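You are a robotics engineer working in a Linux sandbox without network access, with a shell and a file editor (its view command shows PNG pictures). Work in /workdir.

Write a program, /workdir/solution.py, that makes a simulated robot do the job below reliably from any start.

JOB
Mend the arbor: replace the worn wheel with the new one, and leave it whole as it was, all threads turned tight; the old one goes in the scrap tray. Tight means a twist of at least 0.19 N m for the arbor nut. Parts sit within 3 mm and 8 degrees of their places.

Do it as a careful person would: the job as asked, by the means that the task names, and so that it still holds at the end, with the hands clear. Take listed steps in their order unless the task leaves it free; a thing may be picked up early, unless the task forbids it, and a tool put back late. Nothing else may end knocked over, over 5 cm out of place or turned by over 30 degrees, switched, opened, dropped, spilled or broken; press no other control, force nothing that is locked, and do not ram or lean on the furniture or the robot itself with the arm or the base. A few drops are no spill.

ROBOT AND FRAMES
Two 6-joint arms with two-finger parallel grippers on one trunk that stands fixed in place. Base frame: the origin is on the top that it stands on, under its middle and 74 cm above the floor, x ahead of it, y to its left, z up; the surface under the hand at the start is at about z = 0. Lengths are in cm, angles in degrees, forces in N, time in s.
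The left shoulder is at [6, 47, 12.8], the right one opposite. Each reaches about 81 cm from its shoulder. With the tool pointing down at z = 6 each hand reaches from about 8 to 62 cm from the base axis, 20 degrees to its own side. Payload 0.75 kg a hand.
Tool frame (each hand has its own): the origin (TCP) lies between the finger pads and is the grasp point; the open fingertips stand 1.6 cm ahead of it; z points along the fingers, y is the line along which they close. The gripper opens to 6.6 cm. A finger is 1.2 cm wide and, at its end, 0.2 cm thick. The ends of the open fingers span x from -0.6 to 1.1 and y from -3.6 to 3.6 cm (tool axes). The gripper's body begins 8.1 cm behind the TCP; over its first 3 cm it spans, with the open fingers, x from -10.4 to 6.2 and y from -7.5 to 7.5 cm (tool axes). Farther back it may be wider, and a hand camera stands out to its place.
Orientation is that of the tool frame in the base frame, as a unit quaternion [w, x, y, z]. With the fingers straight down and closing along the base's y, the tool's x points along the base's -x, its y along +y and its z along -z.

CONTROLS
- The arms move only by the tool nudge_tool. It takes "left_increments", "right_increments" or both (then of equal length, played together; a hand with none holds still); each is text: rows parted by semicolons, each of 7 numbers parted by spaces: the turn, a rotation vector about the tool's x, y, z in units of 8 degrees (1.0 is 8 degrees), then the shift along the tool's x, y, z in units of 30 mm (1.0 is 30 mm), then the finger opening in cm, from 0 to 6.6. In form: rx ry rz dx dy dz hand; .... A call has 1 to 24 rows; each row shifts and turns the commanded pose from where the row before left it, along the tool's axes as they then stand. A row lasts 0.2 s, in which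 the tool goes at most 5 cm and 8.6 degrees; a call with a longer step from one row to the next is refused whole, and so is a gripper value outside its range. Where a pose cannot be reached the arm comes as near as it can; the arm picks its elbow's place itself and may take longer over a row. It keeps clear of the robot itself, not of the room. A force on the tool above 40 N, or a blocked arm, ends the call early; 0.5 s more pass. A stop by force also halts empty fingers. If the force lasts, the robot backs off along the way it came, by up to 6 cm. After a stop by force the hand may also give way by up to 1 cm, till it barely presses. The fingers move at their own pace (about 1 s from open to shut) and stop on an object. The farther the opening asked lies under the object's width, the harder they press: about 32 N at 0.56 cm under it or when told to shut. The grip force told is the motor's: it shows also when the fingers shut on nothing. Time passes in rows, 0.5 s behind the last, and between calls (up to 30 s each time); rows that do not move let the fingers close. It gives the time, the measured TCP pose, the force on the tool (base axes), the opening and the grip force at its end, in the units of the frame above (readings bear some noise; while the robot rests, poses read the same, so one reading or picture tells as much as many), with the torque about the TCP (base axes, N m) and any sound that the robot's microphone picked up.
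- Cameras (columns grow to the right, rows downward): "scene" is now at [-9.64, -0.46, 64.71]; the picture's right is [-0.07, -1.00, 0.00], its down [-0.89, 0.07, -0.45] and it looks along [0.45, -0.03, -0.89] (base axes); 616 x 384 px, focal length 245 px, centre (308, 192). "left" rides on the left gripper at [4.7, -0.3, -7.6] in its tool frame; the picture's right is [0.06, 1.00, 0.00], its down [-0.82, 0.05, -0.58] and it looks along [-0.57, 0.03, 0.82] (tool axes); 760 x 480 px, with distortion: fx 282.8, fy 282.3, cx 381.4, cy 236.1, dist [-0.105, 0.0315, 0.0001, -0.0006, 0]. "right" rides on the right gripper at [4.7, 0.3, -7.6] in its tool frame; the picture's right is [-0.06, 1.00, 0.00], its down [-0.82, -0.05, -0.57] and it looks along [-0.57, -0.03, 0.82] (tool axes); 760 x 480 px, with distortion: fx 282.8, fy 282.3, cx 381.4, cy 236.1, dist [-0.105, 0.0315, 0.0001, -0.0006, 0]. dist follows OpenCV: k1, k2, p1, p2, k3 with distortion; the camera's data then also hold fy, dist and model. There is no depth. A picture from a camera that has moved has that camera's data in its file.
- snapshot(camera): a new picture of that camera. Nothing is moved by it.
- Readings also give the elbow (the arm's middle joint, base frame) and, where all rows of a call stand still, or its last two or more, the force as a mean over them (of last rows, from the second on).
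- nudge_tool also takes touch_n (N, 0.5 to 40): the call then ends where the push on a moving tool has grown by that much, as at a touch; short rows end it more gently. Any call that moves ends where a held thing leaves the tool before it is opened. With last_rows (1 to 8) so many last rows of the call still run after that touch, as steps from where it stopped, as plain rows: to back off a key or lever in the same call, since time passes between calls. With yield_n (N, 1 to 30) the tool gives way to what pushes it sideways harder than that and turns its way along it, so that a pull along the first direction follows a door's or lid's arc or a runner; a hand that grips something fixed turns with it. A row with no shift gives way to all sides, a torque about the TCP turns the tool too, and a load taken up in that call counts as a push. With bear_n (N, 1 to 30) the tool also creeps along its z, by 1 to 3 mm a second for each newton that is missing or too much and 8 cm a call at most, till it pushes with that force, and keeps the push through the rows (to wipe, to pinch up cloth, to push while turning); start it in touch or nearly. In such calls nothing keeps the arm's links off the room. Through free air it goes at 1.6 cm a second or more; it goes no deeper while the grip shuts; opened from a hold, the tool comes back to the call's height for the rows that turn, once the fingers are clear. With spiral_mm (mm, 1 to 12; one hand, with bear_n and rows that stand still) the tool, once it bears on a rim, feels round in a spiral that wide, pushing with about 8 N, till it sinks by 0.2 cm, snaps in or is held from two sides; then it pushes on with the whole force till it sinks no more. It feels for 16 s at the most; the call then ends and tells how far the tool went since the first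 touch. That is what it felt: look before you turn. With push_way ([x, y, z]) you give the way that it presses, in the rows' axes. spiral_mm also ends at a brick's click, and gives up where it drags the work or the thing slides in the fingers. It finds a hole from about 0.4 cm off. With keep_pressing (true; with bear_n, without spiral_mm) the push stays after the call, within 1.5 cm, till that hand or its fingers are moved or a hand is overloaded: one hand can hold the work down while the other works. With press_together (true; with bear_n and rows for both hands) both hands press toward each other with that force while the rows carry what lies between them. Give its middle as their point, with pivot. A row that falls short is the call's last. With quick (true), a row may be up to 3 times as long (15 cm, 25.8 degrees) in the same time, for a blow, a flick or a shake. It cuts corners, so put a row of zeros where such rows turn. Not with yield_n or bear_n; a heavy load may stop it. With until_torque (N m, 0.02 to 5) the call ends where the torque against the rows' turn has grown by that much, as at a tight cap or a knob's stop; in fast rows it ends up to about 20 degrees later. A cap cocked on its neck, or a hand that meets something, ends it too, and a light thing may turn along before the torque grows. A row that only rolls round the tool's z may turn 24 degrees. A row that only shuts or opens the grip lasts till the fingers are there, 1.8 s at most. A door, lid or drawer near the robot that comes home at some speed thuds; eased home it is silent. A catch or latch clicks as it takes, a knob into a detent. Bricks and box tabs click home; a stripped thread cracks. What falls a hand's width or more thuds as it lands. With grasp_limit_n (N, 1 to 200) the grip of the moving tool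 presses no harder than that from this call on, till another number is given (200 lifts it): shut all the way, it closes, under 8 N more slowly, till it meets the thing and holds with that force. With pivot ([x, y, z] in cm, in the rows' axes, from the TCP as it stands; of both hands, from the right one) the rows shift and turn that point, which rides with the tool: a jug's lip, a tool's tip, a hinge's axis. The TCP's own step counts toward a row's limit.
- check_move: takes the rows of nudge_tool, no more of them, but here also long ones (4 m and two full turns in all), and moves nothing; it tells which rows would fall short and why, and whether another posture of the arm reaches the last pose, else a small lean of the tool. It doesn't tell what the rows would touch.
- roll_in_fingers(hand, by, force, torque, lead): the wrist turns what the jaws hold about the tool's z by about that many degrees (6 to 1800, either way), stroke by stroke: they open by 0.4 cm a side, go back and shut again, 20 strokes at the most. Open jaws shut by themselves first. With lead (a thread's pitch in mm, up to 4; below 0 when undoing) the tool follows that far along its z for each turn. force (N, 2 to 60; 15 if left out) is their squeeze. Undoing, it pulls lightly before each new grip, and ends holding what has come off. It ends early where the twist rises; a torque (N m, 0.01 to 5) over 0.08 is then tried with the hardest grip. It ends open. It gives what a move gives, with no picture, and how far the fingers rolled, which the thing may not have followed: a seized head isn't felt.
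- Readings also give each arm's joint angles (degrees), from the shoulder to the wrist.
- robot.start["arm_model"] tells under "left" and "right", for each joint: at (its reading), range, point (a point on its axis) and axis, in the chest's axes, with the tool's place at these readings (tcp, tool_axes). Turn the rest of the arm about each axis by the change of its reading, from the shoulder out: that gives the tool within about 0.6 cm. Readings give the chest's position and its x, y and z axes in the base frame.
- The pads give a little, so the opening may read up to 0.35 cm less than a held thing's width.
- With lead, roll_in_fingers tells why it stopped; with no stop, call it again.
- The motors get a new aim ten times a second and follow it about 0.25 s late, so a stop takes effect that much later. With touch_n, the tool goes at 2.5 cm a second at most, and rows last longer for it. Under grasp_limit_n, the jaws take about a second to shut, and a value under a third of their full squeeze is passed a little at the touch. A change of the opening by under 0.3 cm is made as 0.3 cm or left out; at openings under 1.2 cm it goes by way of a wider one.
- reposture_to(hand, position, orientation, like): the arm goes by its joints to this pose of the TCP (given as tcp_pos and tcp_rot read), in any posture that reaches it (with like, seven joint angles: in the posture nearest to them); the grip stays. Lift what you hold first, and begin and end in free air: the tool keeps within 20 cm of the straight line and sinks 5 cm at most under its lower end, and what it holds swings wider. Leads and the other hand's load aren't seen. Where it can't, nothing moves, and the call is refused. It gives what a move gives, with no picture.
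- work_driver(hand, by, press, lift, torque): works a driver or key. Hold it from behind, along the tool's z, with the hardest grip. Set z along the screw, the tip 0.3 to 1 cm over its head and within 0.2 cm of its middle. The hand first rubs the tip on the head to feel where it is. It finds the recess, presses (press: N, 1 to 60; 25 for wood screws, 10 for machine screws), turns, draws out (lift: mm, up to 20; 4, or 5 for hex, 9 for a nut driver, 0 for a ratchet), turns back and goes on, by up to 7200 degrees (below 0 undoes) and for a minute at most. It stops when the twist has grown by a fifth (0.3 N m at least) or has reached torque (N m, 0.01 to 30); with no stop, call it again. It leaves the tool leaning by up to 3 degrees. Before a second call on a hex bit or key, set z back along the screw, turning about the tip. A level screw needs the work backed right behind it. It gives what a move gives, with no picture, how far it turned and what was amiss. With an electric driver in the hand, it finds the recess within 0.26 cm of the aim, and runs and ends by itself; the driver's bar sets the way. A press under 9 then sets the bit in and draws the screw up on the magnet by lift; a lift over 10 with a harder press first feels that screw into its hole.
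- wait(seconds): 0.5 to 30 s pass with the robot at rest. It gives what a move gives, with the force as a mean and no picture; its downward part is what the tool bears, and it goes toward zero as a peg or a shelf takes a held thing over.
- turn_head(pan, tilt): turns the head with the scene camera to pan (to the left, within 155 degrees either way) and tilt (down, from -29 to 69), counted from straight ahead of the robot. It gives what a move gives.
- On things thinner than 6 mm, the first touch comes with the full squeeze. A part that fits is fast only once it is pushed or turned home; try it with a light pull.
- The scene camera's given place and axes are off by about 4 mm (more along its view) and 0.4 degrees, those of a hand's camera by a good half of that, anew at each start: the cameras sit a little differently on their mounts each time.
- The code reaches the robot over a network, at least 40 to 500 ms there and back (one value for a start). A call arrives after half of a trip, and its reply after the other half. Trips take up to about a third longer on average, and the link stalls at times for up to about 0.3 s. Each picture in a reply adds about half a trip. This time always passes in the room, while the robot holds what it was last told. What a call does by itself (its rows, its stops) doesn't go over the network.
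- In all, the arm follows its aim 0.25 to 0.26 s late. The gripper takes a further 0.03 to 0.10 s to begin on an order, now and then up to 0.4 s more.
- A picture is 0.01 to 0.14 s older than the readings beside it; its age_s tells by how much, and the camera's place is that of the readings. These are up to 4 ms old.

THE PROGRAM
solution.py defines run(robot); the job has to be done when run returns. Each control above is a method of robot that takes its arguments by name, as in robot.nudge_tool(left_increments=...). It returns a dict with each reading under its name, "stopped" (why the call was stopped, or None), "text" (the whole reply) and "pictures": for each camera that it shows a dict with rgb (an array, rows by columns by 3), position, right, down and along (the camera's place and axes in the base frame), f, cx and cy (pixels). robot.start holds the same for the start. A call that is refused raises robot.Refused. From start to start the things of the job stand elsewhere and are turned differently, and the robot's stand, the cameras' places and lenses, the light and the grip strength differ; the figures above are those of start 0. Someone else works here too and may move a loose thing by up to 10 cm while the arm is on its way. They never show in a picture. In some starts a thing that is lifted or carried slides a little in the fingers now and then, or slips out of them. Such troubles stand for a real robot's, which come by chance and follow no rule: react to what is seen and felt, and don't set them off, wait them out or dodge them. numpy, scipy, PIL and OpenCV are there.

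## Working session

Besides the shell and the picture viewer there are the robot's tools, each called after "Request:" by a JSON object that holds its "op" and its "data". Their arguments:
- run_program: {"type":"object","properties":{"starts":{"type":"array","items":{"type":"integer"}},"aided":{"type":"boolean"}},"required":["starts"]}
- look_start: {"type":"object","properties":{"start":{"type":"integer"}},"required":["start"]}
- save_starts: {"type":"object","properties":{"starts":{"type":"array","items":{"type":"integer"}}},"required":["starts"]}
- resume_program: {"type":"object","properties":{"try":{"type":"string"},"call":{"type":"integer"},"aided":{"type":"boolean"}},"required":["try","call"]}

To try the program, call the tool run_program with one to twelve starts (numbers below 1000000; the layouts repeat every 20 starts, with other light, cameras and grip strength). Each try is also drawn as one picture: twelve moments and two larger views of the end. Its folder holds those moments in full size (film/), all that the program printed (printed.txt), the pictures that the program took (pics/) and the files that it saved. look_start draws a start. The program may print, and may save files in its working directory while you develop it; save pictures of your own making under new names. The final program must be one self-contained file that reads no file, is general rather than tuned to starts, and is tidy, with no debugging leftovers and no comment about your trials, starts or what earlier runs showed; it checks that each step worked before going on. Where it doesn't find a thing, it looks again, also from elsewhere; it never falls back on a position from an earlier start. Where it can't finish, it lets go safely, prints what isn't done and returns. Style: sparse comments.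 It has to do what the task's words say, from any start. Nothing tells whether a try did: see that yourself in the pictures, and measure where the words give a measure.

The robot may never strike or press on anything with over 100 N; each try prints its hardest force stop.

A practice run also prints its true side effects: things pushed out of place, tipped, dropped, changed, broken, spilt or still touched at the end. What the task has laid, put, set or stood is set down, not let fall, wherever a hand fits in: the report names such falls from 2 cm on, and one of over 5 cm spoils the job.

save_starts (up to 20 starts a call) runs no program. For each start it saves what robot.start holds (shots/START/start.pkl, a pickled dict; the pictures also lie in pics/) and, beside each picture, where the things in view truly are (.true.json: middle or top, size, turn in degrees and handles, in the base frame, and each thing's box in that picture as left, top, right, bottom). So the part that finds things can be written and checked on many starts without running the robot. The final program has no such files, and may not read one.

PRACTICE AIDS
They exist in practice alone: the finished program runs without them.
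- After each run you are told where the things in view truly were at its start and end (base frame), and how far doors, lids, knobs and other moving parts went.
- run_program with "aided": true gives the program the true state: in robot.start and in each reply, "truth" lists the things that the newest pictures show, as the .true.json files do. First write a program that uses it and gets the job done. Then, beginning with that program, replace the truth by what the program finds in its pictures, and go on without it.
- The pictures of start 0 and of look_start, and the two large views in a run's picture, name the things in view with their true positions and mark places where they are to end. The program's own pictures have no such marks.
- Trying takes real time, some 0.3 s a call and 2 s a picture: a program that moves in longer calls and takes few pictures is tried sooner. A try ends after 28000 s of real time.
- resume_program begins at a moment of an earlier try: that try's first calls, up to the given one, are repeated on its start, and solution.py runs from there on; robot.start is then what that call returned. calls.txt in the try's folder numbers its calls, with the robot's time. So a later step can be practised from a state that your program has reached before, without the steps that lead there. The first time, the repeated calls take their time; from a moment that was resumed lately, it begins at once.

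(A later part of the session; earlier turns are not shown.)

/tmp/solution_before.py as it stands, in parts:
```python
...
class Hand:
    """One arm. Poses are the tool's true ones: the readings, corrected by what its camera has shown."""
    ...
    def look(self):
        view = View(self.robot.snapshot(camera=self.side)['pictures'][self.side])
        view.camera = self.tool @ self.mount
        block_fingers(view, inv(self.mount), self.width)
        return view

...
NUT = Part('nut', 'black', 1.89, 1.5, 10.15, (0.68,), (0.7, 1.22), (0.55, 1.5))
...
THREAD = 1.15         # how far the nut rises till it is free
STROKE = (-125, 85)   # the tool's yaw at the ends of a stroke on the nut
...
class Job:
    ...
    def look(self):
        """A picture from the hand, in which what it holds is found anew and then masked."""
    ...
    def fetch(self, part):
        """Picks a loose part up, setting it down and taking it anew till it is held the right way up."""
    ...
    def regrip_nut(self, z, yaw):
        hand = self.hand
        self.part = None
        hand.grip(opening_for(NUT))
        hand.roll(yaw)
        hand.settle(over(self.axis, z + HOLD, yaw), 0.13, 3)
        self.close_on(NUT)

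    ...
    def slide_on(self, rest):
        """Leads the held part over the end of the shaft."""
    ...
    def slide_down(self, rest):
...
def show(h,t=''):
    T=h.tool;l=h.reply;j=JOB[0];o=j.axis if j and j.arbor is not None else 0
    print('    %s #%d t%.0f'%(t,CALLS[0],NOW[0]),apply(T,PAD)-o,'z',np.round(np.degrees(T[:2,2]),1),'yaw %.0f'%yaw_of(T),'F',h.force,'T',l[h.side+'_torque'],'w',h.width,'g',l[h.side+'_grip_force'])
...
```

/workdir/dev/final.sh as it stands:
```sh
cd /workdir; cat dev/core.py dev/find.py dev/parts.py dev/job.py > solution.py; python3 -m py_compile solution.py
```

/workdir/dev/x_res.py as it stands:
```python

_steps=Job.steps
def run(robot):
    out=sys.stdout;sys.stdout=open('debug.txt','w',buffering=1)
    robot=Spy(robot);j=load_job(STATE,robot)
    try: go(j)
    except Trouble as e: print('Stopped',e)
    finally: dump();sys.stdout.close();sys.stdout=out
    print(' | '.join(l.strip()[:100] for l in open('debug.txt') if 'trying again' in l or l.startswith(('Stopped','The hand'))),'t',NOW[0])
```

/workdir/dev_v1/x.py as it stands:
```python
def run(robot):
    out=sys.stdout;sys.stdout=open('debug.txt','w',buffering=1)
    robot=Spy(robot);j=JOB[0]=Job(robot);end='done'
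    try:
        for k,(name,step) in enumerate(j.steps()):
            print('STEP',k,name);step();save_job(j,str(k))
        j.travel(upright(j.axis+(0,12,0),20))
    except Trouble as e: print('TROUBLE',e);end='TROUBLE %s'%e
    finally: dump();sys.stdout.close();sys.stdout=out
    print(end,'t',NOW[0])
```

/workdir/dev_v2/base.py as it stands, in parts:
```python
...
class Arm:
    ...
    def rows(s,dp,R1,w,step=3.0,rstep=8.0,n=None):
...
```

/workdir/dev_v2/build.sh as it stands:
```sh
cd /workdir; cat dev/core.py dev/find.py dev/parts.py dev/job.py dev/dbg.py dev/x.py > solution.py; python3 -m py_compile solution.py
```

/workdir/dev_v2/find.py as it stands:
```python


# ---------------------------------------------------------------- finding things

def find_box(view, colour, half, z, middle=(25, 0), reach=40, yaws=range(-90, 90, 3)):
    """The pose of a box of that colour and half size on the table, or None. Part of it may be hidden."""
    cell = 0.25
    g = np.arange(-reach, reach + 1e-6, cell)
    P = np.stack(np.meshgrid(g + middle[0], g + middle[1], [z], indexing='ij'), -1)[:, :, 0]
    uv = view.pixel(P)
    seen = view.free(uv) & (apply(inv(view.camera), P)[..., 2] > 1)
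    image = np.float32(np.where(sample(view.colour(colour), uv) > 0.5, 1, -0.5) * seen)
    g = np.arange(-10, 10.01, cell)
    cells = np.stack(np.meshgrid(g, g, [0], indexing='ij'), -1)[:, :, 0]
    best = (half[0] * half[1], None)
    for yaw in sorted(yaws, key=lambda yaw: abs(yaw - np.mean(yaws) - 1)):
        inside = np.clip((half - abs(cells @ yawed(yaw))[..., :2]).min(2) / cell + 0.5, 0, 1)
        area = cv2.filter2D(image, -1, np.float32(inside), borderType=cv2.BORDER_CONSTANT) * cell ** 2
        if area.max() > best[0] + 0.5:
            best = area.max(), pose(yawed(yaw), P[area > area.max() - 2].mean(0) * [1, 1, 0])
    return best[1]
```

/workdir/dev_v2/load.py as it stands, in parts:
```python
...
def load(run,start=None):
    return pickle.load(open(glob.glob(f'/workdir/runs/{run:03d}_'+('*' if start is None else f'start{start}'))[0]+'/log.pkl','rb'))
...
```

```bash
cd /workdir; grep -h -A1 'slide_on  \|slide_down  ' runs/028_start*/debug.txt runs/030_start*/debug.txt | grep -B1 -A1 'w 3\.[567]' | grep 'slide_on' | cut -c1-200; grep -c 'out of reach' runs/028_start*/debug.txt runs/030_start*/debug.txt; grep -h 'out of reach' runs/028_start*/debug.txt runs/030_start*/debug.txt | cut -c1-220
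```

```text
    slide_on  #236 t332 [-0.21 -0.17 14.06] z [-0.2 -0.2] yaw 0 F [ 0.8 -1.   2.6] T [0.22, -0.01, -0.03] w 3.52 g 32.7
    slide_on  #308 t422 [-0.27 -0.08 13.97] z [-0.2 -0.5] yaw 0 F [ 1.3 -3.1  2.3] T [0.15, 0.16, 0.04] w 3.56 g 32.1
    slide_on  #238 t368 [ 0.02 -0.   14.2 ] z [ 0.2 -0.3] yaw -0 F [ 0.1 -1.1  2.4] T [0.25, 0.02, 0.01] w 3.51 g 32.4
    slide_on  #311 t487 [-0.13  0.1  12.88] z [ 0.1 -0.6] yaw -1 F [ 3.2 -5.   5.1] T [0.42, 0.26, -0.04] w 3.57 g 29.4
    slide_on  #252 t392 [-0.15  0.03  7.9 ] z [ 0.2 -0.1] yaw -0 F [ 1.7 -5.3  5.4] T [0.33, 0.26, -0.05] w 3.53 g 31.8
    slide_on  #323 t492 [-0.12 -0.05 13.28] z [-0.  -0.5] yaw -1 F [ 0.4 -1.1  0.5] T [0.16, 0.15, -0.09] w 3.6 g 31.0
    slide_on  #253 t412 [-0.1  -0.06 14.42] z [ 0.1 -0.6] yaw -0 F [-0.1 -1.6  2.6] T [0.22, 0.0, 0.0] w 3.54 g 32.4
    slide_on  #316 t512 [-0.23 -0.07 13.8 ] z [ 0.  -0.3] yaw 0 F [ 1.4 -2.   1.6] T [0.16, 0.09, -0.01] w 3.54 g 32.1
    slide_on  #251 t358 [-0.09 -0.03 13.96] z [-0.  -0.5] yaw -0 F [ 0.4 -1.   2.7] T [0.23, 0.01, -0.05] w 3.52 g 32.7
    slide_on  #324 t470 [-0.14  0.01 12.86] z [-0.7  0.4] yaw -0 F [-6.8  5.4 10.2] T [-0.38, 0.09, 0.0] w 3.55 g 27.8
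    slide_on  #244 t446 [-0.23 -0.08 14.52] z [ 0.4 -0.4] yaw -0 F [ 1.  -0.8  2.2] T [0.14, 0.1, -0.01] w 3.52 g 32.6
    slide_on  #308 t560 [-0.13 -0.04 14.1 ] z [ 0.2 -0.2] yaw -0 F [ 0.5 -0.7  2.7] T [0.16, 0.11, 0.04] w 3.72 g 32.3
    slide_on  #250 t343 [-0.25  0.13 14.01] z [-0.1 -0.1] yaw -0 F [-0.1 -0.9  2.1] T [0.22, -0.05, 0.02] w 3.53 g 32.7
    slide_on  #323 t435 [-0.12 -0.03 14.04] z [ 0.1 -0.2] yaw 0 F [ 0.3 -0.1  2.9] T [0.2, -0.01, -0.03] w 3.71 g 32.7
    slide_on  #257 t481 [ 0.04 -0.03 14.27] z [ 0.  -0.7] yaw 0 F [ 1.3 -0.2  2.4] T [0.22, 0.0, -0.03] w 3.54 g 32.5
    slide_on  #327 t606 [-0.23 -0.03 14.21] z [ 0.  -0.7] yaw -0 F [ 1.2 -2.6  3. ] T [0.23, 0.08, -0.02] w 3.62 g 32.7
    slide_on  #257 t423 [-0.22 -0.01  8.08] z [ 0.1 -0.3] yaw -0 F [-1.5  3.5 -0.8] T [-0.27, -0.11, -0.01] w 3.54 g 33.5
    slide_on  #325 t529 [-0.02 -0.05 14.33] z [ 0.1 -0.2] yaw -0 F [ 2.1 -4.1  2.8] T [0.22, 0.06, -0.02] w 3.67 g 32.2
    slide_on  #339 t469 [-0.12  0.06 13.11] z [ 0.5 -0.1] yaw -0 F [ 1.5 -3.9  7.6] T [0.33, 0.3, 0.03] w 3.55 g 32.4
    slide_on  #282 t445 [-0.08  0.11  7.97] z [ 0.2 -0.2] yaw 0 F [-3.1  5.4 -3.1] T [-0.19, -0.16, 0.03] w 3.53 g 31.2
    slide_on  #345 t536 [-0.04 -0.04 13.93] z [ 0.2 -0.3] yaw -0 F [ 1.3 -1.4  3.1] T [0.15, 0.18, 0.06] w 3.55 g 28.2
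    slide_on  #240 t351 [-0.21  0.1   7.93] z [ 0.1 -0.1] yaw 0 F [-2.   3.2  1. ] T [-0.19, -0.06, -0.01] w 3.54 g 32.1
    slide_on  #309 t438 [ 0.06  0.1  14.45] z [ 0.1 -0. ] yaw -0 F [-2.6  3.5 -3.1] T [-0.08, -0.12, -0.04] w 3.54 g 32.2
    slide_on  #249 t389 [-0.1  -0.06 14.2 ] z [ 0.3 -0.4] yaw 0 F [-0.5 -1.4  2.7] T [0.14, 0.08, 0.01] w 3.54 g 31.8
    slide_on  #318 t490 [-0.06 -0.06 13.98] z [ 0.  -0.2] yaw 0 F [ 0.7 -1.   3. ] T [0.19, 0.01, 0.0] w 3.66 g 31.0
    slide_on  #257 t501 [ 0.02 -0.1  14.47] z [ 0.  -0.7] yaw 0 F [ 0.6  0.7 -2.4] T [-0.14, -0.13, 0.0] w 3.53 g 32.5
    slide_on  #326 t631 [-0.08  0.05 13.65] z [ 0.1 -0.3] yaw 0 F [ 0.8 -3.   2.5] T [0.15, 0.17, 0.0] w 3.57 g 26.2
    slide_on  #253 t432 [ 0.17 -0.07 14.25] z [ 0.2 -0.6] yaw 0 F [ 0.4 -2.2  2.1] T [0.22, 0.01, 0.01] w 3.53 g 29.0
    slide_on  #329 t586 [-0.15 -0.08 13.26] z [ 0.5 -0.2] yaw 1 F [ 8.9 -7.7  7.4] T [0.42, -0.03, 0.05] w 3.56 g 23.4
    slide_on  #236 t353 [-0.72 -0.1  13.83] z [-0.1 -0.3] yaw -0 F [ 0.8 -0.4  1.7] T [0.25, -0.02, -0.01] w 3.53 g 32.4
    slide_on  #300 t438 [-0.06 -0.09 13.98] z [0.  0.2] yaw -1 F [-0.6 -0.8  2.8] T [0.21, 0.08, 0.01] w 3.7 g 32.8
    slide_on  #263 t378 [-0.18 -0.03 14.24] z [-0.2 -0.5] yaw 0 F [ 0.5 -1.4  2.3] T [0.18, -0.01, -0.06] w 3.52 g 32.6
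    slide_on  #337 t488 [ 0.13 -0.04 12.97] z [ 0.7 -0.4] yaw -4 F [  2.6 -10.6   2.2] T [-0.74, -0.1, -0.65] w 3.58 g 29.2
    slide_on  #261 t389 [-0.01 -0.09 14.49] z [ 0.3 -0.4] yaw -0 F [ 0.3 -1.   3.8] T [0.18, 0.13, -0.05] w 3.54 g 33.0
    slide_on  #327 t499 [-0.08  0.07 12.92] z [-0.4  0.3] yaw -0 F [-8.9  4.9  9.3] T [-0.45, 0.16, 0.01] w 3.71 g 32.2
    slide_on  #261 t424 [-0.21 -0.1  13.98] z [-0.4 -0.4] yaw 0 F [-0.4 -0.7  1.3] T [0.13, -0.01, -0.03] w 3.53 g 32.2
    slide_on  #309 t500 [-0.1  -0.07 13.87] z [ 0.  -0.3] yaw -0 F [0.6 0.2 2.1] T [0.16, 0.1, 0.02] w 3.79 g 32.2
    slide_on  #331 t533 [-0.1   0.02 13.82] z [ 0.3 -0. ] yaw -0 F [ 0.5 -1.3  3.1] T [0.13, 0.13, -0.03] w 3.55 g 32.8
    slide_on  #249 t351 [-0.18  0.02 14.06] z [-0.1  0.1] yaw -0 F [ 0.5 -0.6  2.5] T [0.15, 0.07, 0.02] w 3.53 g 32.2
    slide_on  #318 t459 [ 0.04 -0.15 13.31] z [-0.1 -0.1] yaw 0 F [-3.5  5.6 -0.8] T [-0.53, 0.0, 0.09] w 3.56 g 25.7
runs/028_start54/debug.txt:0
runs/028_start55/debug.txt:0
runs/028_start56/debug.txt:0
runs/028_start57/debug.txt:0
runs/028_start58/debug.txt:0
runs/028_start59/debug.txt:0
runs/028_start60/debug.txt:0
runs/028_start61/debug.txt:0
runs/028_start62/debug.txt:0
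runs/028_start63/debug.txt:0
runs/028_start64/debug.txt:0
runs/028_start65/debug.txt:0
runs/030_start107/debug.txt:0
runs/030_start66/debug.txt:0
runs/030_start67/debug.txt:0
runs/030_start68/debug.txt:0
runs/030_start69/debug.txt:0
runs/030_start70/debug.txt:1
runs/030_start71/debug.txt:0
runs/030_start73/debug.txt:0
      >> #328 left hand out of reach, approached as far as the arm can: row 1 (row 1: the arm can't take that pose from this posture; short by 0.0 cm and 3.0 degrees)
```

```bash
cd /workdir; cp solution.py /tmp/solution_before.py; cat > /tmp/head.py <<'EOF'

STATE='/workdir/runs/030_start70/state_10.pkl'
def go(j):
    h=j.hand
    _send=Hand.send
    def s(self,rows,**o):
        r=_send(self,rows,**o)
        show(self,'   send n%d %s row0 %s'%(len(rows),{k:v for k,v in o.items() if k!='pivot'},np.round(rows[0],2)))
        print('         q',self.reply['left_joint angles'])
        return r
    Hand.send=s
    j.fetch(NUT)
    rest=NUT.seat+THREAD
    j.slide_on(rest);j.slide_down(rest);j.stack.append(NUT)
    h.look()
    j.regrip_nut(rest,STROKE[1])
    h.look()
EOF
cat /tmp/head.py dev/x_res.py > dev/x.py; sh dev/build.sh; head -c 600 dev/x_full.py
```

```text
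_run=run;_steps=Job.steps;_init=Job.__init__
def _i(self,robot): _init(self,robot);JOB[0]=self
def _st(self):
    def one(k,name,f):
        print('STEP',k,name);f();save_job(self,str(k))
    return [(name,partial(one,k,name,f)) for k,(name,f) in enumerate(_steps(self))]
Job.__init__=_i;Job.steps=_st
def run(robot):
    out=sys.stdout;sys.stdout=open('debug.txt','w',buffering=1)
    try: _run(Spy(robot))
    finally: dump();sys.stdout.close();sys.stdout=out
    print(' | '.join(l.strip()[:100] for l in open('debug.txt') if 'trying again' in l or l.startswith(('Stopped','The hand'))),'t',NOW[0
```

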